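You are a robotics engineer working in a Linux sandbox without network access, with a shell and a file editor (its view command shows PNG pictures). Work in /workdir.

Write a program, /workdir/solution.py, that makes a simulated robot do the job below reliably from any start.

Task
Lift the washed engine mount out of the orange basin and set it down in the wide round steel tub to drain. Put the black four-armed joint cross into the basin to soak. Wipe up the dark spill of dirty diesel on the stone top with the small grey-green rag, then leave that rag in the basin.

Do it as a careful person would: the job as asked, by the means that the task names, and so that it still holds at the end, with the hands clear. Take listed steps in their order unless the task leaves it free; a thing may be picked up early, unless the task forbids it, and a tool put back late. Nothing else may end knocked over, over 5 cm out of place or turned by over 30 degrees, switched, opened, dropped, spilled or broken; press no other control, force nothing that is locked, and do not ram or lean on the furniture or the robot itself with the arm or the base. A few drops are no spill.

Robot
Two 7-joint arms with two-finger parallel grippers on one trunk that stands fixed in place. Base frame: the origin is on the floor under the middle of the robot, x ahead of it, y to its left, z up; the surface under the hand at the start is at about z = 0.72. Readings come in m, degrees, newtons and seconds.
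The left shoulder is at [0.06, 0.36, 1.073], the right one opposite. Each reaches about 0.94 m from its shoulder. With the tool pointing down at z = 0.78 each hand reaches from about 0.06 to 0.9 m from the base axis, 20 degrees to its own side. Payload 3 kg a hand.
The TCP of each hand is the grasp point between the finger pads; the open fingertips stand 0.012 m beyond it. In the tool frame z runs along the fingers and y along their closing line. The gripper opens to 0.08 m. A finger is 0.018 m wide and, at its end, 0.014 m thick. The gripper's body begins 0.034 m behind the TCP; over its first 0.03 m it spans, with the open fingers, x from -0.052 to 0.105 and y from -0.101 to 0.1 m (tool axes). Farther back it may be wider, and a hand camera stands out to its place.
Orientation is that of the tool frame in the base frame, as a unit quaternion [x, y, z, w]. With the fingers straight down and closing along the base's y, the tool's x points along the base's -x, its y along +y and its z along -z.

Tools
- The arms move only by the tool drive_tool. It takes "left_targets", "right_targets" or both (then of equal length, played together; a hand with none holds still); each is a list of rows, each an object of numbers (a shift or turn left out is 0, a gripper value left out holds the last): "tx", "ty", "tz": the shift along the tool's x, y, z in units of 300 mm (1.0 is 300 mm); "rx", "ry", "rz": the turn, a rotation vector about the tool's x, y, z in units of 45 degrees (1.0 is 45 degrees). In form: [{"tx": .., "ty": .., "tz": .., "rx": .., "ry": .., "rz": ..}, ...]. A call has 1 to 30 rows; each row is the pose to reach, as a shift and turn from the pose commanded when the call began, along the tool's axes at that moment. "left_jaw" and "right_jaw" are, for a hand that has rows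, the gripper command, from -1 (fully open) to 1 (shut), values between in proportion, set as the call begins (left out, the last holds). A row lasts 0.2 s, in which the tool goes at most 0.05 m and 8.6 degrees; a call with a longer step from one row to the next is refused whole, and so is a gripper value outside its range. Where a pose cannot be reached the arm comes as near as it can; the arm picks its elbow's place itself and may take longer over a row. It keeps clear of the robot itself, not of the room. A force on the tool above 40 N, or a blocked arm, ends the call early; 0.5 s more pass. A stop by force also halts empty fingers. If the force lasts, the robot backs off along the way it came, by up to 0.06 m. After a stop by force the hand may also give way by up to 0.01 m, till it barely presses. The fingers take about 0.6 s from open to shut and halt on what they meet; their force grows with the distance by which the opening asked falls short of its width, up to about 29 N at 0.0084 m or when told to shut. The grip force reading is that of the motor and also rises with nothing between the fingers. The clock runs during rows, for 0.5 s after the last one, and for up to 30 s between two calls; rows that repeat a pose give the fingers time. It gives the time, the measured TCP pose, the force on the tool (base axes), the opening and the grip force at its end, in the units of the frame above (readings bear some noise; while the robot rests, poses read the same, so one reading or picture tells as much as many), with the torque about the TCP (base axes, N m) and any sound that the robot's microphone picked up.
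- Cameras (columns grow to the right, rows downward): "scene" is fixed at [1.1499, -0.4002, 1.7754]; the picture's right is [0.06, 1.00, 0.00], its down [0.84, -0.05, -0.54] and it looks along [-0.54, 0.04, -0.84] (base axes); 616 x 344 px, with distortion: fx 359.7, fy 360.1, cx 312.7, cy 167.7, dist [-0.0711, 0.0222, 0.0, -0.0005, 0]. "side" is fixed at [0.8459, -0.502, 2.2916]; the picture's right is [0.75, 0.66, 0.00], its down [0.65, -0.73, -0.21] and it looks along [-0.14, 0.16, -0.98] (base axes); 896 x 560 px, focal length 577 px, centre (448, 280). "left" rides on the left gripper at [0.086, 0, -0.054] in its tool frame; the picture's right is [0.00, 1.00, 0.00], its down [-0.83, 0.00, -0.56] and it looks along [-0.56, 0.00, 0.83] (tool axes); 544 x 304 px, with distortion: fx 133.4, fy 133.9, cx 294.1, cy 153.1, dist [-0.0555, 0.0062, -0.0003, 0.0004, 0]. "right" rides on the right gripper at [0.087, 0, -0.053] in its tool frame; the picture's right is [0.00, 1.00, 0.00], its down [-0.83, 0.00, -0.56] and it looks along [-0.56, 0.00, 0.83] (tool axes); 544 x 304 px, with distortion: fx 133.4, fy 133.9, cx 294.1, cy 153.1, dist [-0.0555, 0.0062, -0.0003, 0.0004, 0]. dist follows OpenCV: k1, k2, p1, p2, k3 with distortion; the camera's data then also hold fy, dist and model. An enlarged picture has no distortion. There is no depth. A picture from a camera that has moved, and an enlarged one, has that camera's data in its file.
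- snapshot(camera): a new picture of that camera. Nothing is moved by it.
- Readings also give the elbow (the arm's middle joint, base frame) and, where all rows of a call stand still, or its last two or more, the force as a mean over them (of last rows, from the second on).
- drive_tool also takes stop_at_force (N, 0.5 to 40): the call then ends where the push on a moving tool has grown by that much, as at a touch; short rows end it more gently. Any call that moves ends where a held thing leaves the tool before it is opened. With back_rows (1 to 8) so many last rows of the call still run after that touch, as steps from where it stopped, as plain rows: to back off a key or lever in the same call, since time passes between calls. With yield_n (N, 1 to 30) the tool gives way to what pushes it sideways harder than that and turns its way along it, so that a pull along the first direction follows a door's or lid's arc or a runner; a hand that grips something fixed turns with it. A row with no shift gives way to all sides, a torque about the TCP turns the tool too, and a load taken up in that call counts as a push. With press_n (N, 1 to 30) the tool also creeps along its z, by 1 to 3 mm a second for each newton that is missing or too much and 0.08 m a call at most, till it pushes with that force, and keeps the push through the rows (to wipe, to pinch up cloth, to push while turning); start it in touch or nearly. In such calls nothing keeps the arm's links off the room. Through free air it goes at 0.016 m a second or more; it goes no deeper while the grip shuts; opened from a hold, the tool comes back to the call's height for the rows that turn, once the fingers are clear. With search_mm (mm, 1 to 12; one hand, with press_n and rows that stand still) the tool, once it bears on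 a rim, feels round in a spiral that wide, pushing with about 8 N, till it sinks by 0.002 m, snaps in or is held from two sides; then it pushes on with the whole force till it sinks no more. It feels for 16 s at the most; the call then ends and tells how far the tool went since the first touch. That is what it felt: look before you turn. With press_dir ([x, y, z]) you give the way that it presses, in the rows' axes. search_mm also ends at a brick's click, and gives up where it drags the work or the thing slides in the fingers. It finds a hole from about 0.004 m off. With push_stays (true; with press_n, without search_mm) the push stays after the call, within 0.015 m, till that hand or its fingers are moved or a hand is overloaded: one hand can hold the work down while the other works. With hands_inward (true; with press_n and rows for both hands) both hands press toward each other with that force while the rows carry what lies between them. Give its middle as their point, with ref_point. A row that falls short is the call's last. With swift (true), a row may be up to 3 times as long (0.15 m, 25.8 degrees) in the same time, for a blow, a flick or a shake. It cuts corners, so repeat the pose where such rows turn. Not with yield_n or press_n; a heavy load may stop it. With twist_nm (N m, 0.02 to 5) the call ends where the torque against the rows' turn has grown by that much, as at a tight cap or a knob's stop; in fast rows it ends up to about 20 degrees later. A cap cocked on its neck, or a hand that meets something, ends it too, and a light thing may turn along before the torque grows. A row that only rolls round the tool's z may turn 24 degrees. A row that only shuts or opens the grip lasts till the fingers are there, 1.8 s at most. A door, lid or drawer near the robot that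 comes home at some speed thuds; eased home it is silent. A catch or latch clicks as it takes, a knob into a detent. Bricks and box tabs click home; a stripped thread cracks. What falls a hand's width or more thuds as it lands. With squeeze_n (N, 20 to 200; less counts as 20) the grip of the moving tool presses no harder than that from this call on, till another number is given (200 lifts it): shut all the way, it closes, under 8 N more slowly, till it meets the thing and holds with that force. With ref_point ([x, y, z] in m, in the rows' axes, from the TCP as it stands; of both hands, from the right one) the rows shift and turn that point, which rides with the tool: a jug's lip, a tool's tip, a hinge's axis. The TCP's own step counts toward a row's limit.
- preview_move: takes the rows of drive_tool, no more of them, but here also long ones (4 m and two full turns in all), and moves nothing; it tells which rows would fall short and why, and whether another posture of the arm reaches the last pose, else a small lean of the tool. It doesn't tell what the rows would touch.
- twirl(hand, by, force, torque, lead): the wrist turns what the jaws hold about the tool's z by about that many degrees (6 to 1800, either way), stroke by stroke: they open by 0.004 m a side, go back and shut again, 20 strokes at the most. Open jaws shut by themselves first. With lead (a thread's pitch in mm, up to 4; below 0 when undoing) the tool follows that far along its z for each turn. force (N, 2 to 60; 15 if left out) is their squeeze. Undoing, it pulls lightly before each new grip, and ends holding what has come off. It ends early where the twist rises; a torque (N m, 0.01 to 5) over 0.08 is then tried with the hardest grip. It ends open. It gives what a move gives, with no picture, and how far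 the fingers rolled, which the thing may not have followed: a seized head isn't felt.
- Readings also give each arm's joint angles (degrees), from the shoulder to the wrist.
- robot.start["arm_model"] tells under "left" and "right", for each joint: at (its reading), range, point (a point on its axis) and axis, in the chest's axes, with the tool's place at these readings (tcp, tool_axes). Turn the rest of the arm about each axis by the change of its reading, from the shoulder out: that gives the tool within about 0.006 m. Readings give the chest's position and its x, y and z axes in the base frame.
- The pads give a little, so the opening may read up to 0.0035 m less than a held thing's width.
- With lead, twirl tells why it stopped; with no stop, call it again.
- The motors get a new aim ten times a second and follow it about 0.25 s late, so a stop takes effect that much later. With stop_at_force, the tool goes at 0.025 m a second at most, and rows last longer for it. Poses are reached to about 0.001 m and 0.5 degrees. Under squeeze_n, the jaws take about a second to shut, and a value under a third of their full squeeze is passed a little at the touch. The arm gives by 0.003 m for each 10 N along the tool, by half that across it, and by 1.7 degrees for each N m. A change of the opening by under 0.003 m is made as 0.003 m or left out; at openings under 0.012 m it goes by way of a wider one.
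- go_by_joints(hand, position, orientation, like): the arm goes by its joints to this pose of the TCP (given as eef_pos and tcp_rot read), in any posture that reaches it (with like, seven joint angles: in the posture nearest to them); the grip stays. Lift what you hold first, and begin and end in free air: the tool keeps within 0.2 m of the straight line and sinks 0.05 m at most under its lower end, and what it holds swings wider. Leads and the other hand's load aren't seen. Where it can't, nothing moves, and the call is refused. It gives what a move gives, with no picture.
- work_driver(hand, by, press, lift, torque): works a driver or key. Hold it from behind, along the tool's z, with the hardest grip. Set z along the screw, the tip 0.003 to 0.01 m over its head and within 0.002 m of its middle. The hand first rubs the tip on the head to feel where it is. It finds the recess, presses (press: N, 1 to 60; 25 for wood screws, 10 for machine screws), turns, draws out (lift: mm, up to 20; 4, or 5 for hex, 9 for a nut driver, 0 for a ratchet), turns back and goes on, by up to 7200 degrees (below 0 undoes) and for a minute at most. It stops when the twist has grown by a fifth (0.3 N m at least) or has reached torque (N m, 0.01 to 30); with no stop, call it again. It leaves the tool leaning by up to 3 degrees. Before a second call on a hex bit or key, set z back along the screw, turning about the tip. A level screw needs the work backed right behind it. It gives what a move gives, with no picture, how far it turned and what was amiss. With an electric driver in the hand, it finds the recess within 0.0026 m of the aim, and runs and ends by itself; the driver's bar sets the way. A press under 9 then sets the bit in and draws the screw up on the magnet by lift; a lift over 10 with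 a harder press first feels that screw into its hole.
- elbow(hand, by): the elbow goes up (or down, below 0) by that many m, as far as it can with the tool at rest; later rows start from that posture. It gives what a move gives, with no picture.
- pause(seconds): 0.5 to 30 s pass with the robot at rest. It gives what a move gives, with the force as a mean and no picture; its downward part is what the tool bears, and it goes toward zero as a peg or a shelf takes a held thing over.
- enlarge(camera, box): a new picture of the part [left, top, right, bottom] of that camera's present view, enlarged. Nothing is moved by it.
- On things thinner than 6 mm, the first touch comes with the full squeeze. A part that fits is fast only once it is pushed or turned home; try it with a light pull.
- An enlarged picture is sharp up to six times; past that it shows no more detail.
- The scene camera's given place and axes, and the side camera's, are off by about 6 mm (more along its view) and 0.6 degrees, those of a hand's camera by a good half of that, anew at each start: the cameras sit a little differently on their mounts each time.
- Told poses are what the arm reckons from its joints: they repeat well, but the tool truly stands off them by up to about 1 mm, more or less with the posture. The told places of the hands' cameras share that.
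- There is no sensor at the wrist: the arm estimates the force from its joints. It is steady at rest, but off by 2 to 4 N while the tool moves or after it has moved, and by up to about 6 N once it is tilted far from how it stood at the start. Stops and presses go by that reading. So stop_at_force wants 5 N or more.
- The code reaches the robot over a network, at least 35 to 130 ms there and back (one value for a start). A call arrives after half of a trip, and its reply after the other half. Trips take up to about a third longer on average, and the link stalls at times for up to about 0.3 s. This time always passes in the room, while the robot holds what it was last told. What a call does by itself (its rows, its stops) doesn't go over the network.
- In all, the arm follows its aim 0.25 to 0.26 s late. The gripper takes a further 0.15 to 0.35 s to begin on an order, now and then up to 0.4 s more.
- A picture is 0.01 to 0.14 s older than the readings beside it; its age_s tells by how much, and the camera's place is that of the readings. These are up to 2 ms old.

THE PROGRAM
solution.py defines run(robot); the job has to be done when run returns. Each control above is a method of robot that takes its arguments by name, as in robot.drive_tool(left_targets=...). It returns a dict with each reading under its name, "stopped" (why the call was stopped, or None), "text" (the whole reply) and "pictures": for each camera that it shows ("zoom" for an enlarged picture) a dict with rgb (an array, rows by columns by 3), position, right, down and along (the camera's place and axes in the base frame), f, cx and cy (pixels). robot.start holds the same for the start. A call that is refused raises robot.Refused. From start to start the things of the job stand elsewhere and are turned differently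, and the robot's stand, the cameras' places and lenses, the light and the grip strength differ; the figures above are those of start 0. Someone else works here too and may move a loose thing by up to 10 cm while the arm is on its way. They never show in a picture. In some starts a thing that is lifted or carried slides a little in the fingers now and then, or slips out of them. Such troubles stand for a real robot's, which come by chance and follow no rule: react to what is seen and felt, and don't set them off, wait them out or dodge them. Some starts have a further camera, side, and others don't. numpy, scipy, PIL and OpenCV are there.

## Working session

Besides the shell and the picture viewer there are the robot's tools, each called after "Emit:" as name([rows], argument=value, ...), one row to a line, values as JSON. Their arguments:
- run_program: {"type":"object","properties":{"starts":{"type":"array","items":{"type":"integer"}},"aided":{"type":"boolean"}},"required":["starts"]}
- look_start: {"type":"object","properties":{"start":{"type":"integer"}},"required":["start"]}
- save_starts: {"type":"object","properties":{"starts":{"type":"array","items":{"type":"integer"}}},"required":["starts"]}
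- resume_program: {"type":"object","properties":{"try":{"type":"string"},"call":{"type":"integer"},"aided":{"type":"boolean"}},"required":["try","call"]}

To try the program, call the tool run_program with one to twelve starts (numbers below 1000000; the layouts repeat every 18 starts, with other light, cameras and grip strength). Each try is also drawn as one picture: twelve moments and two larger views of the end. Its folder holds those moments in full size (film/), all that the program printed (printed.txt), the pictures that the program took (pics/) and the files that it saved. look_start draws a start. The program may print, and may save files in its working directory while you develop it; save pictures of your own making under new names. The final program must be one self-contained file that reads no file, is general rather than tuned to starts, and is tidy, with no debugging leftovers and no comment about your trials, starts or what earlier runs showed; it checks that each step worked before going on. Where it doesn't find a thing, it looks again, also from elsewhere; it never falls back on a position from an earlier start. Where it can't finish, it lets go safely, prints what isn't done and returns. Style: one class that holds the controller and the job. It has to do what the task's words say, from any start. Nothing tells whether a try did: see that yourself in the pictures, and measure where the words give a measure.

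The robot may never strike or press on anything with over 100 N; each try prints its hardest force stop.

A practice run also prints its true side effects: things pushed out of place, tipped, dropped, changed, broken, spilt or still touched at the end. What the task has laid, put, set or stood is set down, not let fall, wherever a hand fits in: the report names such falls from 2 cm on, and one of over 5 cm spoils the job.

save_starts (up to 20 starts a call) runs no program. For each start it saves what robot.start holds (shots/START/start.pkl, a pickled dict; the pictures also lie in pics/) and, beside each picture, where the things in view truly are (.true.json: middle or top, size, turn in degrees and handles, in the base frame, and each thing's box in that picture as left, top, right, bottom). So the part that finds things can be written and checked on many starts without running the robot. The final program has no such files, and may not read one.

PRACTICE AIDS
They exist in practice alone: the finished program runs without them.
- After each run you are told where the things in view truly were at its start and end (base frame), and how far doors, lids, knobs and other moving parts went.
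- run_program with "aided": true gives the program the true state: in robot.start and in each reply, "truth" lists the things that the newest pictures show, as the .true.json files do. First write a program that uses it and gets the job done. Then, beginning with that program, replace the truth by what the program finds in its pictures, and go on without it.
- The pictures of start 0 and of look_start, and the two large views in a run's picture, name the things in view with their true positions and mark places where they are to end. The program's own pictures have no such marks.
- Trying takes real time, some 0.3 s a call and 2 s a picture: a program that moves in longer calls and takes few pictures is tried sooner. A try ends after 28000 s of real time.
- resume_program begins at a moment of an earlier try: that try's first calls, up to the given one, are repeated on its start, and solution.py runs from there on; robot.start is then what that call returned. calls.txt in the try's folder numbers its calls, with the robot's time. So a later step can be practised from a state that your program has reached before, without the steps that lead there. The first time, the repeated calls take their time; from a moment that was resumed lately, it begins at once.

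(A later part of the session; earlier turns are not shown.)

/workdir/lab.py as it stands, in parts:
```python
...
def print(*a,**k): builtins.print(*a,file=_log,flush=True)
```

View /workdir/runs/034_start4011/film.png

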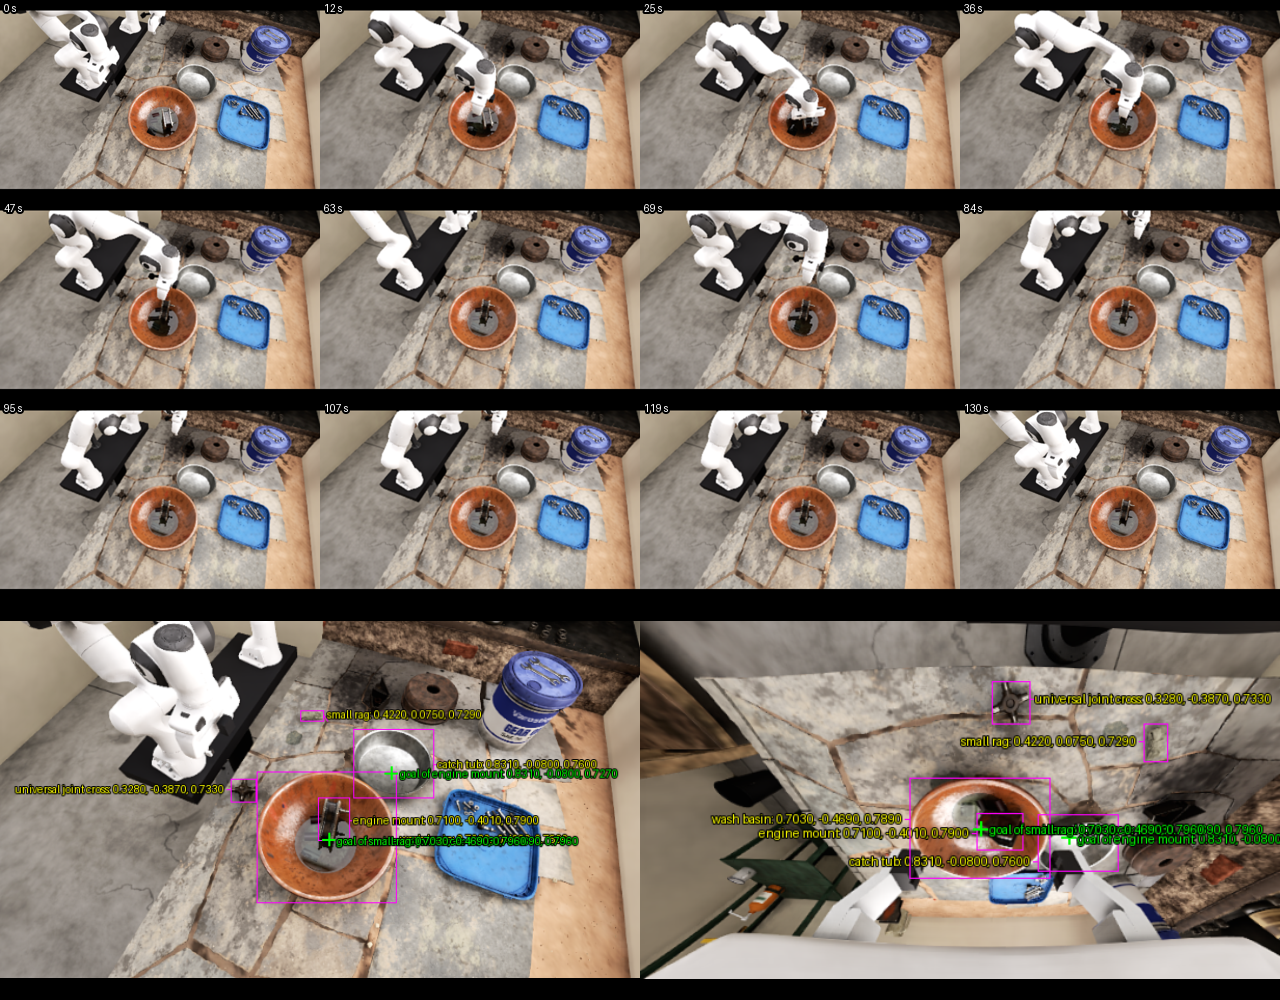

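View /workdir/runs/034_start4005/film.png

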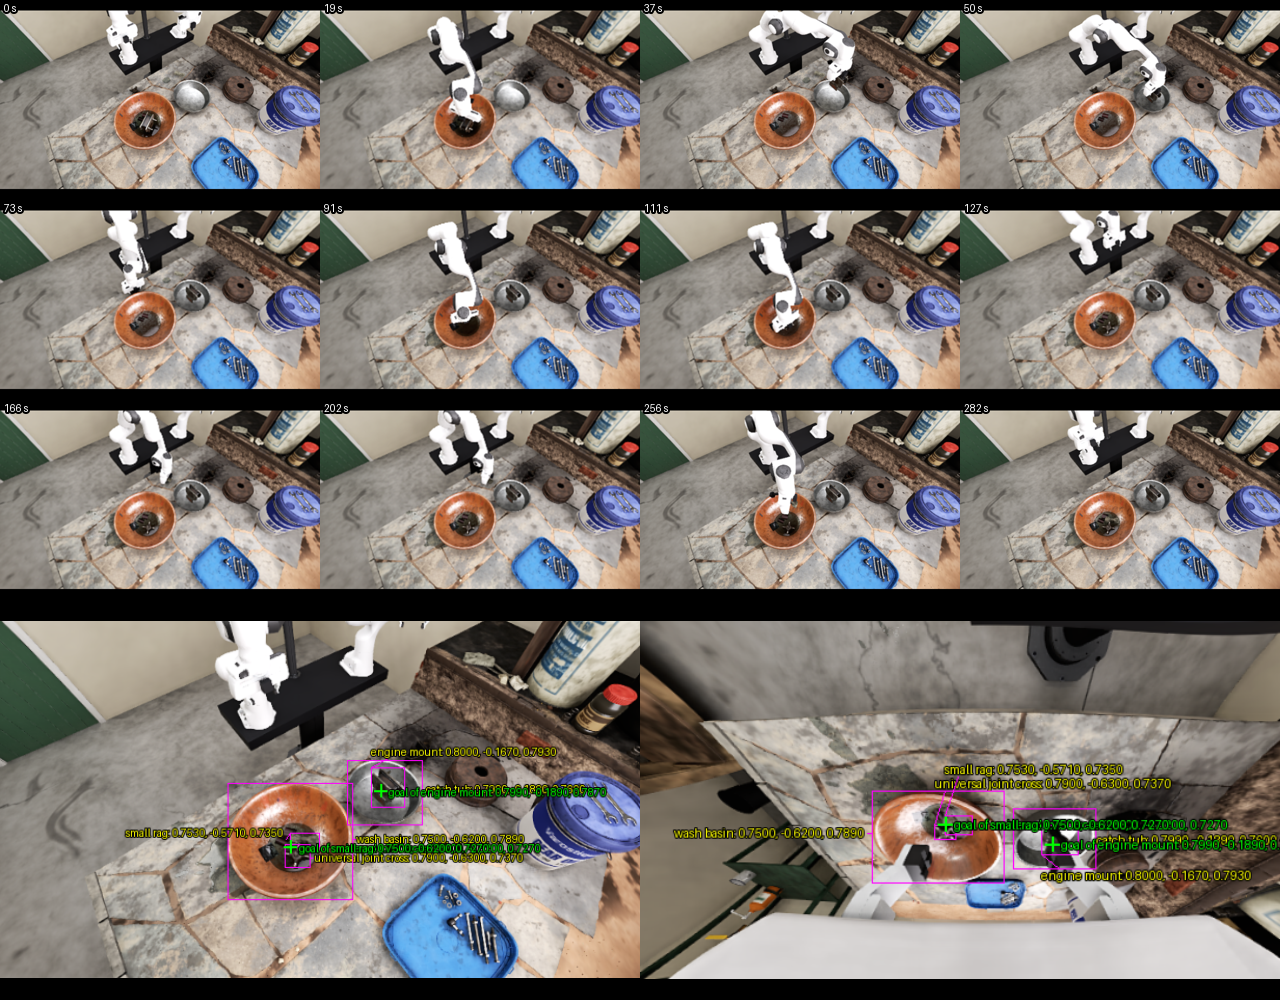

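```bash
cd /workdir; ls runs/034_start4005/film runs/034_start4005/pics | head -100; cat runs/034_start4005/calls.txt | cut -c1-150 | sed -n 45,85p; cat sh.py
```

```text
runs/034_start4005/film:
00_0s.png
01_19s.png
02_37s.png
03_50s.png
04_73s.png
05_91s.png
06_111s.png
07_127s.png
08_166s.png
09_202s.png
10_256s.png
11_282s.png

runs/034_start4005/pics:
000_left.json
000_left.png
000_right.json
000_right.png
000_scene.json
000_scene.png
000_side.json
000_side.png
002_zoom.json
002_zoom.png
003_zoom.json
003_zoom.png
004_zoom.json
004_zoom.png
007_right.json
007_right.png
009_right.json
009_right.png
013_zoom.json
013_zoom.png
016_zoom.json
016_zoom.png
021_zoom.json
021_zoom.png
031_scene.json
031_scene.png
032_left.json
032_left.png
037_scene.json
037_scene.png
038_left.json
038_left.png
042_zoom.json
042_zoom.png
046_zoom.json
046_zoom.png
048_zoom.json
048_zoom.png
051_zoom.json
051_zoom.png
056_zoom.json
056_zoom.png
068_zoom.json
068_zoom.png
071_zoom.json
071_zoom.png
076_zoom.json
076_zoom.png
085_scene.json
085_scene.png
086_left.json
086_left.png
092_scene.json
092_scene.png
093_left.json
093_left.png
096_zoom.json
096_zoom.png
099_zoom.json
099_zoom.png
102_zoom.json
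102_zoom.png
105_zoom.json
105_zoom.png
110_zoom.json
110_zoom.png
125_zoom.json
125_zoom.png
147_zoom.json
147_zoom.png
150_zoom.json
150_zoom.png
154_zoom.json
154_zoom.png
161_zoom.json
161_zoom.png
162_zoom.json
162_zoom.png
163_zoom.json
163_zoom.png
166_scene.json
166_scene.png
167_left.json
167_left.png
172_scene.json
45 68.3 s enlarge
46 72.8 s drive_tool
47 74.2 s drive_tool
48 76.0 s drive_tool
49 80.0 s drive_tool
50 80.1 s preview_move
51 83.0 s drive_tool
52 85.0 s drive_tool
53 85.8 s drive_tool
54 85.8 s enlarge
55 86.6 s preview_move
56 87.8 s drive_tool
57 87.9 s enlarge
58 88.3 s preview_move
59 89.1 s drive_tool
60 91.0 s drive_tool
61 91.1 s enlarge
62 95.8 s drive_tool
63 97.6 s drive_tool
64 99.4 s drive_tool
65 102.6 s drive_tool
66 102.7 s preview_move
67 103.9 s drive_tool
68 104.0 s snapshot
69 104.0 s snapshot
70 110.7 s drive_tool
71 112.2 s drive_tool
72 118.2 s drive_tool
73 118.2 s snapshot
74 118.3 s snapshot
75 120.3 s drive_tool
76 122.7 s drive_tool
77 122.8 s enlarge
78 126.5 s drive_tool
79 126.6 s enlarge
80 128.4 s drive_tool
81 130.2 s drive_tool
82 130.3 s enlarge
83 130.4 s preview_move
84 131.8 s drive_tool
85 131.9 s enlarge
import sys,glob,os
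from dev import *
d=glob.glob(f'runs/{sys.argv[1]}*')[0]; cols=int(sys.argv[2]); w=int(sys.argv[3])
fs=sorted(glob.glob(d+'/pics/*.png')); 
if len(sys.argv)>4: fs=[f for f in fs if os.path.basename(f)[:3] in [a.zfill(3) for a in sys.argv[4:]]]
else: fs=[f for f in fs if not os.path.basename(f).startswith('000')]
ims=[]
for f in fs:
    i=cv2.imread(f)[:,:,::-1]; ims.append(label(cv2.resize(i,(w,int(w*0.57)),interpolation=cv2.INTER_AREA),os.path.basename(f)[:-4]))
sheet(ims,cols,'v/a.png')
```

```bash
cd /workdir; python sh.py 034_start4005 3 520 37 56 68 71 76 85; cp v/a.png v/b.png; ls runs/034_start4011/pics/*.png | head -20;  python sh.py 034_start4011 3 520 13 16 21 28 31 37 40
```

```text
runs/034_start4011/pics/000_left.png
runs/034_start4011/pics/000_right.png
runs/034_start4011/pics/000_scene.png
runs/034_start4011/pics/000_side.png
runs/034_start4011/pics/002_zoom.png
runs/034_start4011/pics/003_zoom.png
runs/034_start4011/pics/004_zoom.png
runs/034_start4011/pics/007_right.png
runs/034_start4011/pics/009_right.png
runs/034_start4011/pics/013_zoom.png
runs/034_start4011/pics/016_zoom.png
runs/034_start4011/pics/021_zoom.png
runs/034_start4011/pics/030_zoom.png
runs/034_start4011/pics/034_zoom.png
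runs/034_start4011/pics/040_zoom.png
runs/034_start4011/pics/044_zoom.png
runs/034_start4011/pics/046_zoom.png
runs/034_start4011/pics/049_zoom.png
runs/034_start4011/pics/052_zoom.png
runs/034_start4011/pics/055_zoom.png
```

View /workdir/v/b.png

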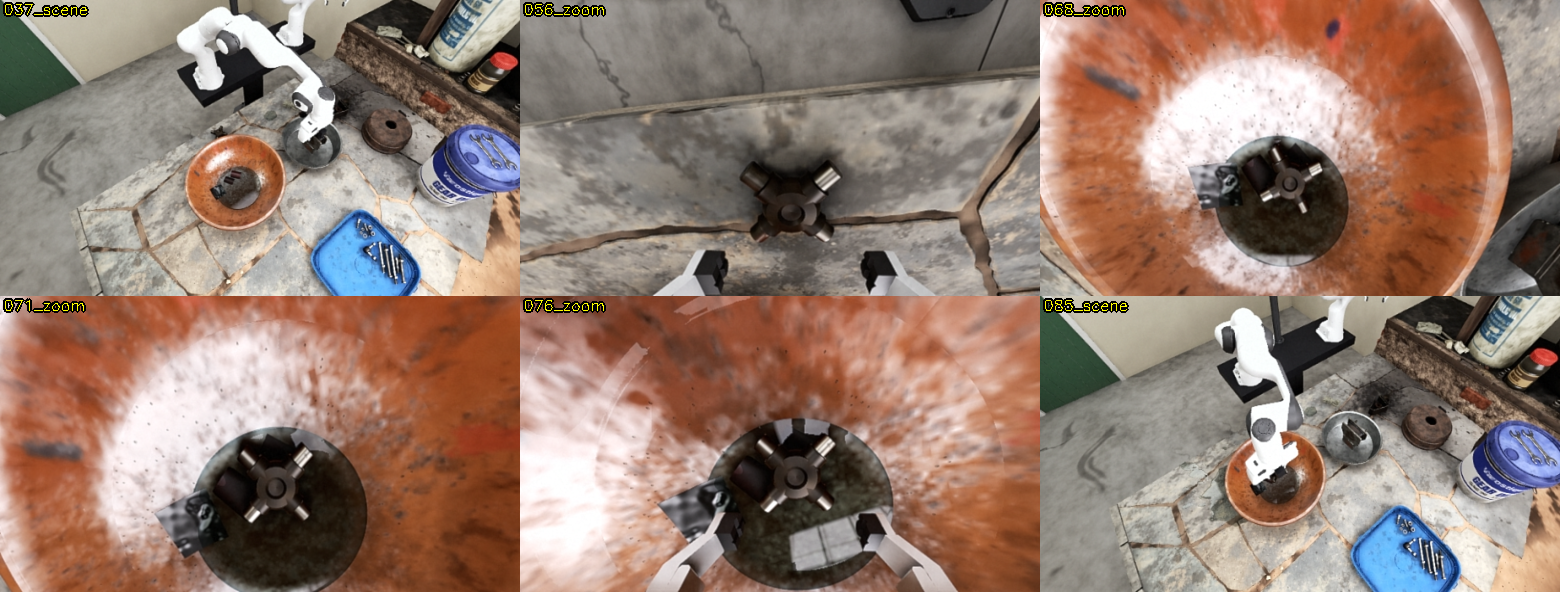

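```bash
cd /workdir; python - <<'E'
import cv2,numpy as np
fs=['04_73s','05_91s','06_111s']
ims=[]
for f in fs:
    i=cv2.imread(f'runs/034_start4005/film/{f}.png'); h,w=i.shape[:2]
    c=i[int(h*.35):int(h*.9),int(w*.25):int(w*.65)]
    ims.append(cv2.resize(c,None,fx=2,fy=2,interpolation=cv2.INTER_CUBIC))
cv2.imwrite('v/b.png',np.hstack(ims))
E
python sh.py 034_start4011 3 520 13 21 30 34 40 44
```

```text
(no output)
```

View /workdir/v/b.png

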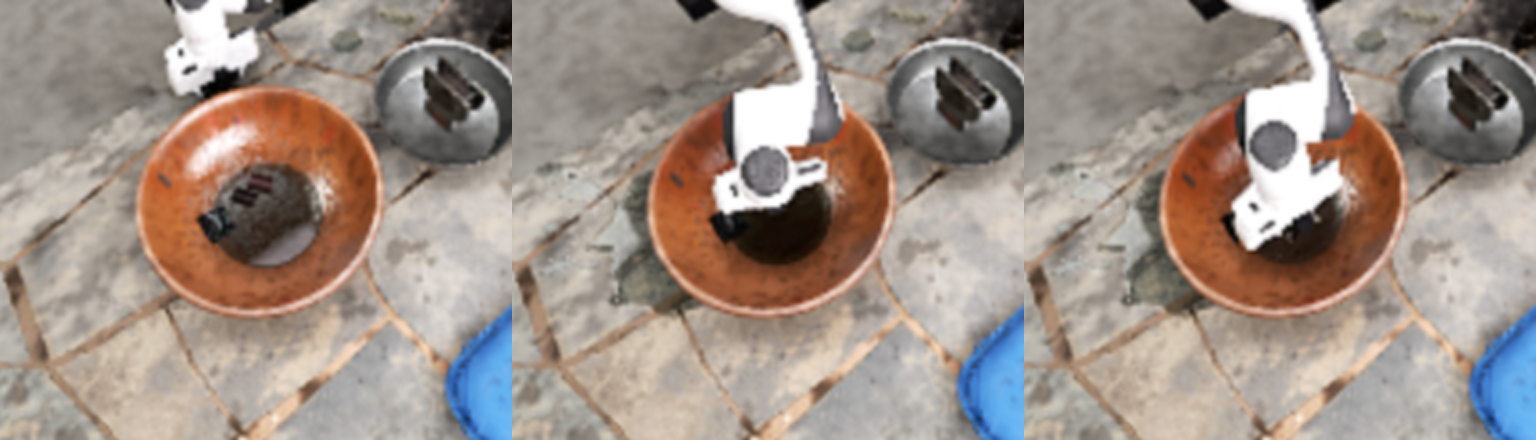

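View /workdir/v/a.png

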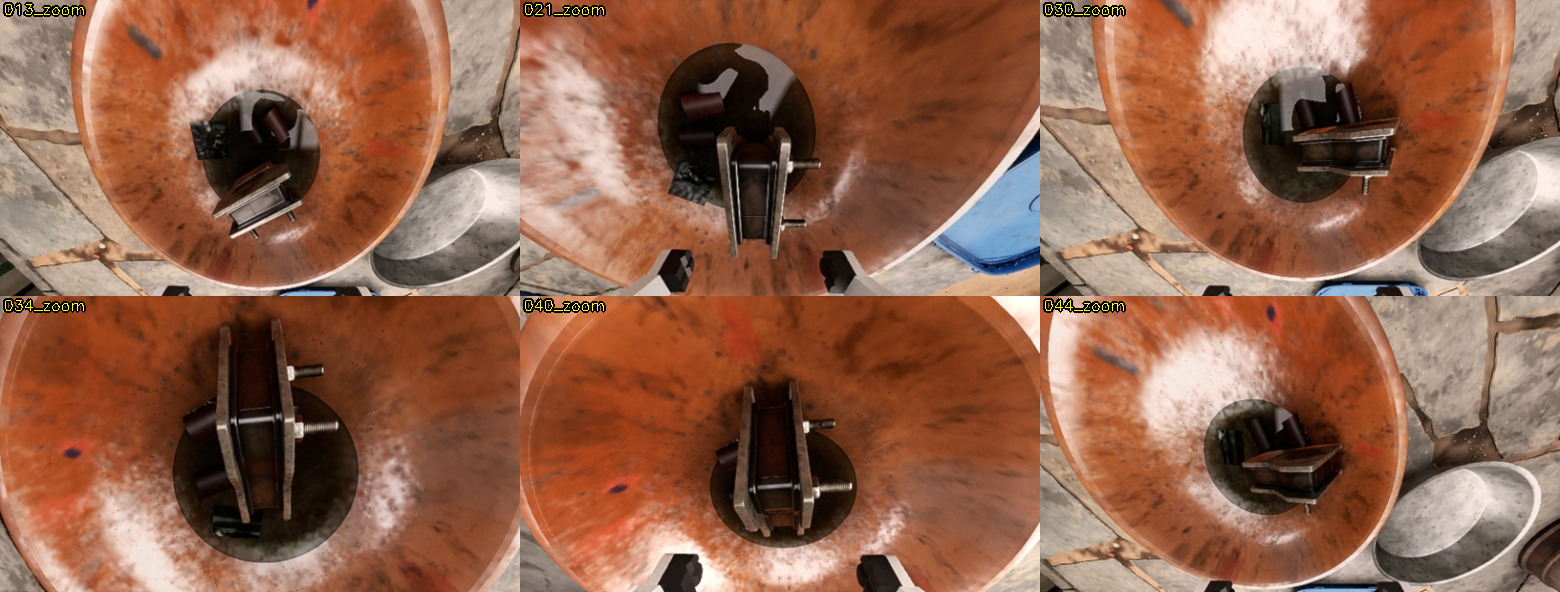

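```bash
cd /workdir; for f in runs/*/log.txt; do if grep -q "left the tool" $f; then echo "== $f"; grep -B7 "left the tool" $f | grep -E "drive|set_jaws" | sed -E 's/drive .*step=/drive step=/; s/; the commanded pose[^|]*//; s/\(right hand\): //' | cut -c1-200; fi; done 2>/dev/null | head -150
```

```text
== runs/011_start10/log.txt
== runs/011_start12/log.txt
== runs/011_start7/log.txt
== runs/013_start12/log.txt
== runs/016_start11/log.txt
    drive [0.604,-0.555,1.05,-60.,0.]  -> None | t=18.1 p=[0.604,-0.555,1.051,-60.1,0.141] F=[0.5, 0.0, 0.8] o=0.08 g=0.0
    drive step=0.030 -> None | t=19.6 p=[0.604,-0.554,0.919,-60.001,0.141] F=[0.6, 0.4, 0.0] o=0.08 g=0.0
    drive step=0.003 stop_at_force=8 -> None | t=25.8 p=[0.604,-0.555,0.839,-60.,-0.282] F=[1.1, 0.1, -0.7] o=0.08 g=0.1
    drive step=0.002 stop_at_force=6 -> None | t=26.9 p=[0.604,-0.554,0.835,-60.001,0.141] F=[0.9, 0.3, -1.4] o=0.08 g=0.0
    set_jaws 0  -> None | t=28.9 p=[0.603,-0.555,0.836,-60.1,0.084] F=[-1.9, -2.0, -0.3] o=0.0499 g=43.9
    drive step=0.020 -> stopped in row 6 the held thing left the tool| t=30.3 p=[0.605,-0.554,0.934,-60.001,0.256] F=[0.0, -1.2, 0.5] o=0.0 g=3.6
== runs/016_start7/log.txt
    drive [0.706,-0.473,1.05,-60.,0.]  -> None | t=16.3 p=[0.706,-0.474,1.05,-59.845,0.214] F=[-0.4, -0.6, 0.8] o=0.0801 g=0.1
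    drive step=0.030 -> None | t=17.9 p=[0.706,-0.472,0.92,-60.002,-0.073] F=[0.1, -0.3, 1.9] o=0.0801 g=0.0
    drive step=0.003 stop_at_force=8 -> None | t=24.1 p=[0.706,-0.474,0.84,-60.002,0.057] F=[-0.1, 0.4, 0.5] o=0.0801 g=0.0
    drive step=0.002 stop_at_force=6 -> None | t=25.4 p=[0.706,-0.473,0.836,-60.002,0.057] F=[-0.2, 0.8, 0.3] o=0.0801 g=0.1
    set_jaws 0  -> None | t=27.2 p=[0.705,-0.474,0.835,-60.101,0.073] F=[-2.2, -2.1, 0.8] o=0.0501 g=31.2
    drive step=0.020 -> stopped in row 5 the held thing left the tool| t=28.9 p=[0.706,-0.473,0.927,-60.101,-0.13] F=[-0.8, -0.4, -0.1] o=0.0 g=24.5
== runs/020_start100/log.txt
    drive [0.34,-0.472,0.98,-45.,0.]  -> None | t=63.7 p=[0.34,-0.471,0.98,-45.029,0.194] F=[-0.6, 1.6, 0.4] o=0.0801 g=0.1
    drive step=0.030 -> None | t=65.7 p=[0.341,-0.47,0.799,-45.029,-0.175] F=[-1.1, 0.2, 0.1] o=0.0801 g=0.1
    drive step=0.003 stop_at_force=8 -> None | t=70.3 p=[0.34,-0.471,0.743,-45.028,-0.018] F=[-0.3, 0.5, 1.7] o=0.0801 g=0.0
    drive step=0.002 stop_at_force=6 -> None | t=71.7 p=[0.341,-0.471,0.737,-45.028,0.168] F=[-0.7, 0.4, 1.9] o=0.0801 g=0.0
    set_jaws 0  -> None | t=73.7 p=[0.341,-0.471,0.737,-44.922,0.274] F=[-0.2, 0.8, 1.5] o=0.0493 g=36.7
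    drive step=0.020 -> stopped in row 5 the held thing left the tool| t=75.0 p=[0.341,-0.472,0.812,-44.922,0.168] F=[-0.3, 1.4, 0.0] o=0.0024 g=0.1
== runs/020_start105/log.txt
    drive [0.731,-0.474,1.035,-60.,0.]  -> None | t=17.8 p=[0.731,-0.473,1.034,-60.002,0.412] F=[-1.5, -2.2, -0.3] o=0.0799 g=0.1
    drive step=0.030 -> None | t=19.3 p=[0.731,-0.475,0.921,-60.002,-0.057] F=[0.1, 2.3, -0.8] o=0.0799 g=0.0
    drive step=0.003 stop_at_force=8 -> None | t=25.8 p=[0.732,-0.473,0.84,-60.002,-0.057] F=[-2.2, 0.8, -0.6] o=0.0799 g=0.0
    drive step=0.002 stop_at_force=6 -> None | t=27.2 p=[0.731,-0.474,0.835,-60.002,-0.057] F=[-2.1, 1.3, -0.7] o=0.0799 g=0.1
    set_jaws 0  -> None | t=29.6 p=[0.732,-0.473,0.835,-59.845,0.] F=[0.4, 1.7, -0.3] o=0.05 g=36.8
    drive step=0.020 -> stopped in row 5 the held thing left the tool| t=31.2 p=[0.73,-0.474,0.922,-60.001,0.099] F=[-1.3, 0.3, -0.8] o=0.0 g=28.8
== runs/021_start122/log.txt
    drive [0.391,-0.243,0.98,-57.,20.]  -> None | t=113.9 p=[0.391,-0.244,0.981,-56.899,19.848] F=[-2.0, -1.6, -1.3] o=0.08 g=0.2
    drive step=0.030 -> None | t=115.9 p=[0.427,-0.299,0.799,-56.981,19.893] F=[-2.0, -0.3, 2.0] o=0.08 g=0.0
    drive step=0.003 stop_at_force=8 -> None | t=120.8 p=[0.438,-0.317,0.745,-56.908,19.748] F=[-2.3, -1.8, 1.7] o=0.08 g=0.1
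    drive step=0.002 stop_at_force=6 -> None | t=122.2 p=[0.439,-0.317,0.739,-57.014,20.252] F=[-2.7, -0.2, 1.3] o=0.08 g=0.1
    set_jaws 0  -> None | t=124.0 p=[0.438,-0.317,0.739,-57.023,20.153] F=[-2.0, -0.4, 1.0] o=0.0632 g=37.2
    drive step=0.020 -> stopped in row 6 the held thing left the tool| t=126.0 p=[0.42,-0.289,0.831,-57.049,20.36] F=[-0.2, -0.9, 1.5] o=0.0 g=25.5
== runs/033_start3002/log.txt
  drive [0.365,-0.285,0.98,-17.,0.]  -> None | t=382.4 p=[0.365,-0.285,0.98,-17.022,-0.34] F=[0.8, 1.7, 0.0] o=0.08 g=0.2
  drive step=0.030 -> None | t=384.1 p=[0.366,-0.286,0.8,-16.727,10.291] F=[1.1, 2.8, 2.0] o=0.08 g=0.0
  drive step=0.003 stop_at_force=8 -> None | t=388.9 p=[0.375,-0.289,0.743,-16.861,9.765] F=[2.1, 2.2, 1.3] o=0.08 g=0.1
  drive step=0.002 stop_at_force=6 -> None | t=390.3 p=[0.376,-0.288,0.739,-17.192,10.075] F=[1.7, 0.6, 1.4] o=0.08 g=0.1
  set_jaws 0  -> None | t=392.0 p=[0.376,-0.289,0.739,-17.192,10.075] F=[1.0, 1.8, 0.8] o=0.0636 g=21.9
  drive step=0.020 -> stopped in row 12 the held thing left the tool| t=395.1 p=[0.364,-0.285,0.95,-17.381,0.845] F=[0.9, 0.6, 0.7] o=0.0 g=14.1
  drive [0.34,-0.37,0.98,-35.,0.]  -> None | t=467.2 p=[0.34,-0.369,0.98,-35.275,0.328] F=[0.2, 0.9, 0.2] o=0.08 g=0.1
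  drive step=0.030 -> None | t=469.1 p=[0.287,-0.368,0.8,-34.624,-20.146] F=[0.3, 1.7, 0.9] o=0.08 g=0.1
  drive step=0.003 stop_at_force=8 -> None | t=474.1 p=[0.269,-0.355,0.744,-35.113,-20.068] F=[-0.3, -0.6, 2.4] o=0.08 g=0.0
  drive step=0.002 stop_at_force=6 -> None | t=475.3 p=[0.269,-0.356,0.739,-35.196,-20.135] F=[-1.2, 0.5, 1.0] o=0.08 g=0.1
  set_jaws 0  -> None | t=477.0 p=[0.269,-0.355,0.739,-35.1,-19.926] F=[-0.6, -1.1, 0.3] o=0.0592 g=22.2
  drive step=0.020 -> stopped in row 4 the held thing left the tool| t=478.5 p=[0.284,-0.366,0.79,-35.138,-19.994] F=[-1.4, -0.4, -1.6] o=0.0088 g=0.1
  drive [0.34,-0.358,0.98,-68.,0.]  -> None | t=796.0 p=[0.34,-0.358,0.98,-68.238,-0.254] F=[0.2, 1.8, 0.3] o=0.08 g=0.0
  drive step=0.030 -> None | t=797.8 p=[0.334,-0.358,0.8,-67.468,20.183] F=[-0.6, 0.8, 0.8] o=0.08 g=0.1
  drive step=0.003 stop_at_force=8 -> None | t=802.6 p=[0.342,-0.379,0.744,-67.897,19.996] F=[-0.2, 1.1, 1.8] o=0.08 g=0.1
  drive step=0.002 stop_at_force=6 -> None | t=804.0 p=[0.342,-0.379,0.739,-67.897,19.996] F=[-0.2, 0.4, 0.9] o=0.08 g=0.0
  set_jaws 0  -> None | t=805.7 p=[0.342,-0.378,0.739,-68.304,19.995] F=[-1.0, 2.0, 0.2] o=0.0632 g=21.4
  drive step=0.020 -> stopped in row 2 the held thing left the tool| t=806.5 p=[0.338,-0.369,0.768,-68.315,19.902] F=[-1.3, 1.8, 3.1] o=0.0532 g=0.1
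  drive [0.355,-0.344,0.98,-53.,0.]  -> None | t=1055.6 p=[0.355,-0.344,0.98,-53.079,0.205] F=[-0.4, 1.7, 0.4] o=0.08 g=0.1
  drive step=0.030 -> None | t=1057.3 p=[0.356,-0.342,0.8,-52.605,19.878] F=[-0.2, 3.0, 1.2] o=0.08 g=0.0
  drive step=0.003 stop_at_force=8 -> None | t=1062.2 p=[0.368,-0.361,0.744,-53.359,19.785] F=[0.7, 2.0, 1.0] o=0.08 g=0.1
  drive step=0.002 stop_at_force=6 -> None | t=1063.6 p=[0.369,-0.362,0.74,-52.756,19.887] F=[-0.2, 0.4, -1.1] o=0.08 g=0.0
  set_jaws 0  -> None | t=1065.3 p=[0.369,-0.362,0.74,-52.791,20.239] F=[-1.1, -0.2, -0.6] o=0.0632 g=21.6
  drive step=0.020 -> stopped in row 5 the held thing left the tool| t=1066.8 p=[0.355,-0.344,0.815,-52.699,18.216] F=[-0.8, 1.3, 1.0] o=0.0 g=17.2
== runs/034_start4003/log.txt
    drive [0.703,-0.475,1.035,-60.,0.]  -> None | t=17.1 p=[0.703,-0.475,1.035,-59.902,0.214] F=[-1.3, -2.1, 1.1] o=0.08 g=0.0
    drive step=0.030 -> None | t=18.5 p=[0.702,-0.474,0.921,-59.902,-0.114] F=[-1.3, -2.5, 2.0] o=0.08 g=0.1
    drive step=0.003 stop_at_force=8 -> None | t=25.0 p=[0.704,-0.475,0.84,-59.902,-0.114] F=[1.0, -1.5, 1.2] o=0.08 g=0.0
    drive step=0.002 stop_at_force=6 -> None | t=26.4 p=[0.702,-0.475,0.835,-60.257,0.058] F=[1.4, -0.7, 0.6] o=0.08 g=0.0
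    set_jaws 0  -> None | t=28.4 p=[0.702,-0.475,0.835,-60.257,0.] F=[1.1, -0.8, 0.5] o=0.0499 g=22.5
    drive step=0.020 -> stopped in row 8 the held thing left the tool| t=30.4 p=[0.703,-0.475,0.94,-60.257,-0.058] F=[-1.3, -2.5, -0.2] o=0.0 g=16.6
== runs/034_start4005/log.txt
    set_jaws 0  -> None | t=76.0 p=[0.425,-0.528,0.738,-5.159,0.349] F=[0.5, -1.3, -0.5] o=0.0495 g=22.8
    drive step=0.020 -> None | t=80.0 p=[0.474,-0.442,0.959,-5.044,-0.015] F=[0.4, -1.2, -5.0] o=0.0403 g=23.2
    drive step=0.025 -> stopped in row 12 the held thing left the tool| t=83.0 p=[0.718,-0.586,0.961,-1.032,0.118] F=[-1.0, -0.7, 0.0] o=0.0119 g=0.1
== runs/034_start4009/log.txt
    drive [0.654,-0.612,1.035,-60.,0.]  -> None | t=17.1 p=[0.654,-0.612,1.035,-59.589,0.099] F=[2.7, 2.6, -1.3] o=0.0799 g=0.1
    drive step=0.030 -> None | t=18.6 p=[0.654,-0.612,0.92,-60.257,-0.157] F=[1.6, 2.6, 1.3] o=0.0799 g=0.0
    drive step=0.003 stop_at_force=8 -> None | t=25.0 p=[0.654,-0.613,0.84,-59.746,0.] F=[1.3, 1.3, 1.4] o=0.0799 g=0.0
    drive step=0.002 stop_at_force=6 -> None | t=26.5 p=[0.654,-0.612,0.834,-60.158,0.] F=[1.9, 1.0, 1.4] o=0.0799 g=0.1
    set_jaws 0  -> None | t=28.5 p=[0.653,-0.613,0.834,-60.158,0.256] F=[-0.8, 1.0, 1.2] o=0.05 g=19.9
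    drive step=0.020 -> stopped in row 9 the held thing left the tool| t=30.9 p=[0.654,-0.612,0.957,-60.1,0.355] F=[2.4, 1.7, -1.3] o=0.0 g=15.2
== runs/034_start4011/log.txt
    drive [0.735,-0.468,1.035,-60.,0.]  -> None | t=17.0 p=[0.735,-0.468,1.036,-59.746,-0.099] F=[-0.4, -0.7, -0.3] o=0.08 g=0.1
    drive step=0.030 -> None | t=18.4 p=[0.734,-0.469,0.92,-59.746,-0.156] F=[0.2, 0.2, -0.1] o=0.08 g=0.0
    drive step=0.003 stop_at_force=8 -> None | t=24.7 p=[0.735,-0.468,0.839,-60.158,0.099] F=[0.2, 0.1, 0.4] o=0.08 g=0.1
    drive step=0.002 stop_at_force=6 -> None | t=25.9 p=[0.735,-0.467,0.835,-60.158,0.057] F=[0.6, -1.3, -0.1] o=0.08 g=0.1
    set_jaws 0  -> None | t=27.7 p=[0.734,-0.469,0.835,-59.902,0.099] F=[-2.6, -1.3, 0.2] o=0.05 g=23.2
    drive step=0.020 -> stopped in row 12 the held thing left the tool| t=30.5 p=[0.736,-0.468,1.005,-60.1,-0.141] F=[-0.5, 0.3, -1.0] o=0.0 g=14.4
```

```bash
cd /workdir; cat > sl.py <<'E'
import re,glob,sys
for f in sorted(glob.glob('runs/0[123]*/log.txt')):
    o0=None; thing=None; out=[]
    for l in open(f):
        m=re.search(r'> fetch (\w+)',l)
        if m: thing=m.group(1)
        m=re.search(r't=([\d.]+) p=\[([^\]]*)\] F=\[([^\]]*)\] o=([\d.]+) g=([\d.]+)',l)
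        if not m: continue
        o=float(m.group(4)); g=float(m.group(5))
        if 'set_jaws 0 ' in l: o0=o; t0=float(m.group(1)); continue
        if 'set_jaws' in l: o0=None; continue
        if o0 is not None and abs(o-o0)>0.0015:
            out.append(f"{thing} dt={float(m.group(1))-t0:.1f} o {o0}->{o} g={g} p={m.group(2)[:20]} {'LEFT' if 'left the tool' in l else ''}")
            o0=o
    if out: print(f.split('/')[1]); print('   '+'\n   '.join(out))
E
python sl.py | head -120; ls runs/*/log.txt | wc -l
```

```text
015_start12
   rag dt=3.6 o 0.006->0.0043 g=29.1 p=0.408,-0.082,1.02,29 
016_start11
   mount dt=1.4 o 0.0499->0.0 g=3.6 p=0.605,-0.554,0.934,- LEFT
016_start7
   mount dt=1.7 o 0.0501->0.0 g=24.5 p=0.706,-0.473,0.927,- LEFT
017_start10
   cross dt=2.6 o 0.0553->0.0496 g=32.1 p=0.374,-0.442,0.92,-3 
020_start100
   cross dt=1.3 o 0.0493->0.0024 g=0.1 p=0.341,-0.472,0.812,- LEFT
020_start105
   mount dt=1.6 o 0.05->0.0 g=28.8 p=0.73,-0.474,0.922,-6 LEFT
021_start122
   mount dt=1.2 o 0.0499->0.0534 g=0.0 p=0.605,-0.523,0.869,- 
   cross dt=2.0 o 0.0632->0.0 g=25.5 p=0.42,-0.289,0.831,-5 LEFT
031_start3002
   cross dt=4.5 o 0.0556->0.0496 g=22.0 p=0.365,-0.292,0.961,- 
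033_start3002
   cross dt=3.0 o 0.0632->0.0556 g=20.9 p=0.357,-0.321,0.96,-4 
   cross dt=3.1 o 0.0636->0.0 g=14.1 p=0.364,-0.285,0.95,-1 LEFT
   cross dt=9.5 o 0.056->0.0504 g=21.4 p=0.277,-0.356,0.741,- 
   cross dt=1.5 o 0.0592->0.0088 g=0.1 p=0.284,-0.366,0.79,-3 LEFT
   cross dt=0.8 o 0.0632->0.0532 g=0.1 p=0.338,-0.369,0.768,- LEFT
   cross dt=5.2 o 0.0552->0.0496 g=9.9 p=0.381,-0.199,0.96,-1 
   cross dt=1.5 o 0.0632->0.0 g=17.2 p=0.355,-0.344,0.815,- LEFT
   cross dt=7.2 o 0.0552->0.0496 g=22.0 p=0.623,-0.53,0.96,0.1 
034_start4002
   rag dt=3.8 o 0.006->0.0042 g=27.0 p=0.392,-0.233,1.02,29 
034_start4003
   mount dt=2.0 o 0.0499->0.0 g=16.6 p=0.703,-0.475,0.94,-6 LEFT
034_start4005
   cross dt=4.0 o 0.0495->0.0403 g=23.2 p=0.474,-0.442,0.959,- 
   cross dt=7.0 o 0.0403->0.0119 g=0.1 p=0.718,-0.586,0.961,- LEFT
034_start4009
   mount dt=2.4 o 0.05->0.0 g=15.2 p=0.654,-0.612,0.957,- LEFT
034_start4011
   mount dt=2.8 o 0.05->0.0 g=14.4 p=0.736,-0.468,1.005,- LEFT
90
```

```bash
cd /workdir; for s in 4001 4002 4004; do echo == $s; grep -nE "stopped|fetch|deliver|find_mount|find_cross" runs/034_start$s/log.txt | sed -E 's/; the commanded pose[^|]*//; s/\(right hand\): //' | cut -c1-260 | head -34; done
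```

```text
== 4001
19:  > fetch mount 
24:      find_mount <pic right> [0.568,-0.462] 0.120  -> [0.609,-0.465,120.]
30:    find_mount <pic right> [0.609,-0.465,120.] 0.030  -> [0.607,-0.471,120.]
36:    find_mount <pic right> [0.607,-0.471,120.] 0.030 lenient=True -> [0.607,-0.469,120.]
42:  < fetch  -> [0.607,-0.471,120.]
43:  > deliver mount tub [[-0.,-0.],[-0.018,-0.009],[-0.035,-0.019],..] 0.835 
53:    drive [0.704,-0.014,0.827,0.,0.] step=0.002 stop_at_force=12 -> stopped in row 26 the force on the tool changed by as much as was asked; the | t=48.4 p=[0.704,-0.014,0.837,0.115,-0.688] F=[0.7, -0.7, -12.2] o=0.05 g=39.1
60:    find_mount <pic right> [0.704,-0.014,0.835,0.,0.] 0.060  -> [0.708,-0.013,0.]
61:  < deliver  -> True
64:  > fetch cross 
69:      find_cross <pic right> [0.480,0.000] [0.210,0.220]  -> None
72:      find_cross <pic right> [0.480,-0.330] [0.210,0.220]  -> [0.346,-0.272,0.]
75:      find_cross <pic right> [0.346,-0.272,0.] 0.120  -> [0.346,-0.272,0.]
81:    find_cross <pic right> [0.346,-0.272,0.] 0.030  -> [0.345,-0.278,0.]
87:    find_cross <pic right> [0.345,-0.278,0.] 0.030 lenient=True -> [0.343,-0.277,0.]
93:  < fetch  -> [0.345,-0.278,0.]
94:  > deliver cross basin [[0.045,-0.019]] 0.741 
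104:    drive [0.613,-0.481,0.733,0.,0.] step=0.002 stop_at_force=6 -> stopped in row 24 the force on the tool changed by as much as was asked; the | t=101.0 p=[0.613,-0.481,0.744,-0.344,0.115] F=[1.6, -0.2, -2.3] o=0.0592 g=38.6
111:    find_cross <pic right> [0.613,-0.481,0.741,0.,0.] 0.060  -> [0.613,-0.479,45.]
112:  < deliver  -> True
117:  > fetch rag 
137:  < fetch  -> [0.426,0.03,27.667]
145:    drive [0.402,-0.119,0.728,-15.,0.] step=0.002 stop_at_force=6 -> stopped in row 27 the force on the tool passed its limit at 40 N (the readin | t=150.9 p=[0.402,-0.119,0.732,-14.932,0.] F=[0.8, -0.8, 1.2] o=0.0038 g=39.0
151:    drive [0.402,-0.127,0.731,-15.,0.] step=0.002 stop_at_force=6 -> stopped in row 21 the force on the tool changed by as much as was asked; the | t=162.3 p=[0.402,-0.127,0.737,-14.932,0.] F=[0.2, -1.0, 2.4] o=0.0118 g=0.4
164:  > fetch rag 
184:  < fetch  -> [0.382,-0.128,-15.59]
195:  > deliver rag basin [[0.009,0.043]] 0.764 
212:  < deliver  -> True
== 4002
19:  > fetch mount 
24:      find_mount <pic right> [0.72,-0.614] 0.120  -> [0.75,-0.622,120.]
30:    find_mount <pic right> [0.75,-0.622,120.] 0.030  -> [0.742,-0.617,123.]
36:    find_mount <pic right> [0.742,-0.617,123.] 0.030 lenient=True -> [0.749,-0.627,120.]
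41:      find_mount <pic right> [0.749,-0.627,120.] 0.120  -> [0.749,-0.621,120.]
47:    find_mount <pic right> [0.749,-0.621,120.] 0.030  -> [0.749,-0.627,120.]
53:    find_mount <pic right> [0.749,-0.627,120.] 0.030 lenient=True -> [0.749,-0.627,120.]
59:  < fetch  -> [0.749,-0.627,120.]
60:  > deliver mount tub [[-0.,-0.],[-0.019,-0.007],[-0.038,-0.013],..] 0.835 
70:    drive [0.68,-0.142,0.827,0.,0.] step=0.002 stop_at_force=12 -> stopped in row 27 the force on the tool changed by as much as was asked; the | t=60.9 p=[0.68,-0.142,0.835,0.115,-0.344] F=[1.0, -2.8, -17.0] o=0.05 g=26.1
77:    find_mount <pic right> [0.68,-0.142,0.835,0.,0.] 0.060  -> [0.68,-0.139,0.]
78:  < deliver  -> True
81:  > fetch cross 
86:      find_cross <pic right> [0.480,0.000] [0.210,0.220]  -> None
89:      find_cross <pic right> [0.480,-0.330] [0.210,0.220]  -> [0.397,-0.537,20.]
92:      find_cross <pic right> [0.397,-0.537,20.] 0.120  -> [0.395,-0.537,20.]
98:    find_cross <pic right> [0.395,-0.537,20.] 0.030  -> [0.396,-0.54,20.]
104:    find_cross <pic right> [0.396,-0.54,20.] 0.030 lenient=True -> [0.394,-0.539,20.]
110:  < fetch  -> [0.396,-0.54,20.]
111:  > deliver cross basin [[0.035,-0.023]] 0.741 
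121:    drive [0.755,-0.637,0.733,-45.,0.] step=0.002 stop_at_force=6 -> stopped in row 26 the force on the tool changed by as much as was asked; the | t=111.0 p=[0.755,-0.637,0.741,-44.922,-0.168] F=[0.4, -1.4, -2.0] o=0.0592 g=27.1
128:    find_cross <pic right> [0.755,-0.637,0.741,-45.,0.] 0.060  -> [0.758,-0.63,5.]
129:  < deliver  -> True
134:  > fetch rag 
154:  < fetch  -> [0.426,-0.07,28.086]
162:    drive [0.405,-0.216,0.728,30.,0.] step=0.002 stop_at_force=6 -> stopped in row 26 the force on the tool passed its limit at 40 N (the readin | t=160.2 p=[0.406,-0.216,0.733,30.018,-0.111] F=[-0.5, -0.7, 0.1] o=0.004 g=27.0
168:    drive [0.411,-0.216,0.731,30.,0.] step=0.002 stop_at_force=6 -> stopped in row 20 the force on the tool changed by as much as was asked; the | t=171.3 p=[0.412,-0.216,0.737,30.018,-0.111] F=[-1.3, -1.0, 1.2] o=0.012 g=0.1
181:  > fetch rag 
201:  < fetch  -> [0.393,-0.233,29.072]
211:  > deliver rag basin [[-0.001,0.039]] 0.764 
228:  < deliver  -> True
== 4004
19:  > fetch mount 
24:      find_mount <pic right> [0.706,-0.468] 0.120  -> [0.74,-0.475,120.]
30:    find_mount <pic right> [0.74,-0.475,120.] 0.030  -> [0.74,-0.473,120.]
36:    find_mount <pic right> [0.74,-0.473,120.] 0.030 lenient=True -> [0.741,-0.473,120.]
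42:  < fetch  -> [0.74,-0.473,120.]
43:  > deliver mount tub [[-0.,-0.],[-0.018,-0.009],[-0.036,-0.018],..] 0.835 
53:    drive [0.728,-0.034,0.827,0.,0.] step=0.002 stop_at_force=12 -> stopped in row 27 the force on the tool changed by as much as was asked; the | t=50.7 p=[0.728,-0.034,0.835,0.229,0.115] F=[-1.3, -1.1, -15.1] o=0.05 g=33.5
60:    find_mount <pic right> [0.728,-0.034,0.835,0.,0.] 0.060  -> [0.727,-0.034,0.]
61:  < deliver  -> True
64:  > fetch cross 
69:      find_cross <pic right> [0.480,0.000] [0.210,0.220]  -> None
72:      find_cross <pic right> [0.480,-0.330] [0.210,0.220]  -> [0.354,-0.285,45.]
75:      find_cross <pic right> [0.354,-0.285,45.] 0.120  -> [0.354,-0.285,50.]
81:    find_cross <pic right> [0.354,-0.285,50.] 0.030  -> [0.354,-0.285,50.]
87:    find_cross <pic right> [0.354,-0.285,50.] 0.030 lenient=True -> [0.366,-0.284,50.]
92:      find_cross <pic right> [0.366,-0.284,50.] 0.120  -> [0.453,-0.277,50.]
98:    find_cross <pic right> [0.453,-0.277,50.] 0.030  -> [0.454,-0.279,50.]
104:    find_cross <pic right> [0.454,-0.279,50.] 0.030 lenient=True -> [0.453,-0.278,50.]
110:  < fetch  -> [0.454,-0.279,50.]
111:  > deliver cross basin [[0.04,-0.015]] 0.741 
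121:    drive [0.746,-0.483,0.733,0.,0.] step=0.002 stop_at_force=6 -> stopped in row 26 the force on the tool changed by as much as was asked; the | t=110.6 p=[0.747,-0.483,0.741,0.115,-0.] F=[-2.3, -1.4, -0.7] o=0.0551 g=31.5
128:    find_cross <pic right> [0.746,-0.483,0.741,0.,0.] 0.060  -> [0.746,-0.484,50.]
129:  < deliver  -> True
134:  > fetch rag 
154:  < fetch  -> [0.47,0.078,27.875]
162:    drive [0.444,-0.067,0.728,30.,0.] step=0.002 stop_at_force=6 -> stopped in row 26 the force on the tool changed by as much as was asked; the | t=161.1 p=[0.444,-0.068,0.734,30.129,0.06] F=[1.1, -0.4, 2.5] o=0.0044 g=32.3
168:    drive [0.446,-0.067,0.731,30.,0.] step=0.002 stop_at_force=6 -> stopped in row 20 the force on the tool changed by as much as was asked; the | t=172.8 p=[0.447,-0.067,0.736,29.545,-0.163] F=[1.9, -0.5, 3.8] o=0.0124 g=0.1
181:  > fetch rag 
201:  < fetch  -> [0.431,-0.078,33.87]
211:  > deliver rag basin [[0.004,0.047]] 0.764 
228:  < deliver  -> True
```

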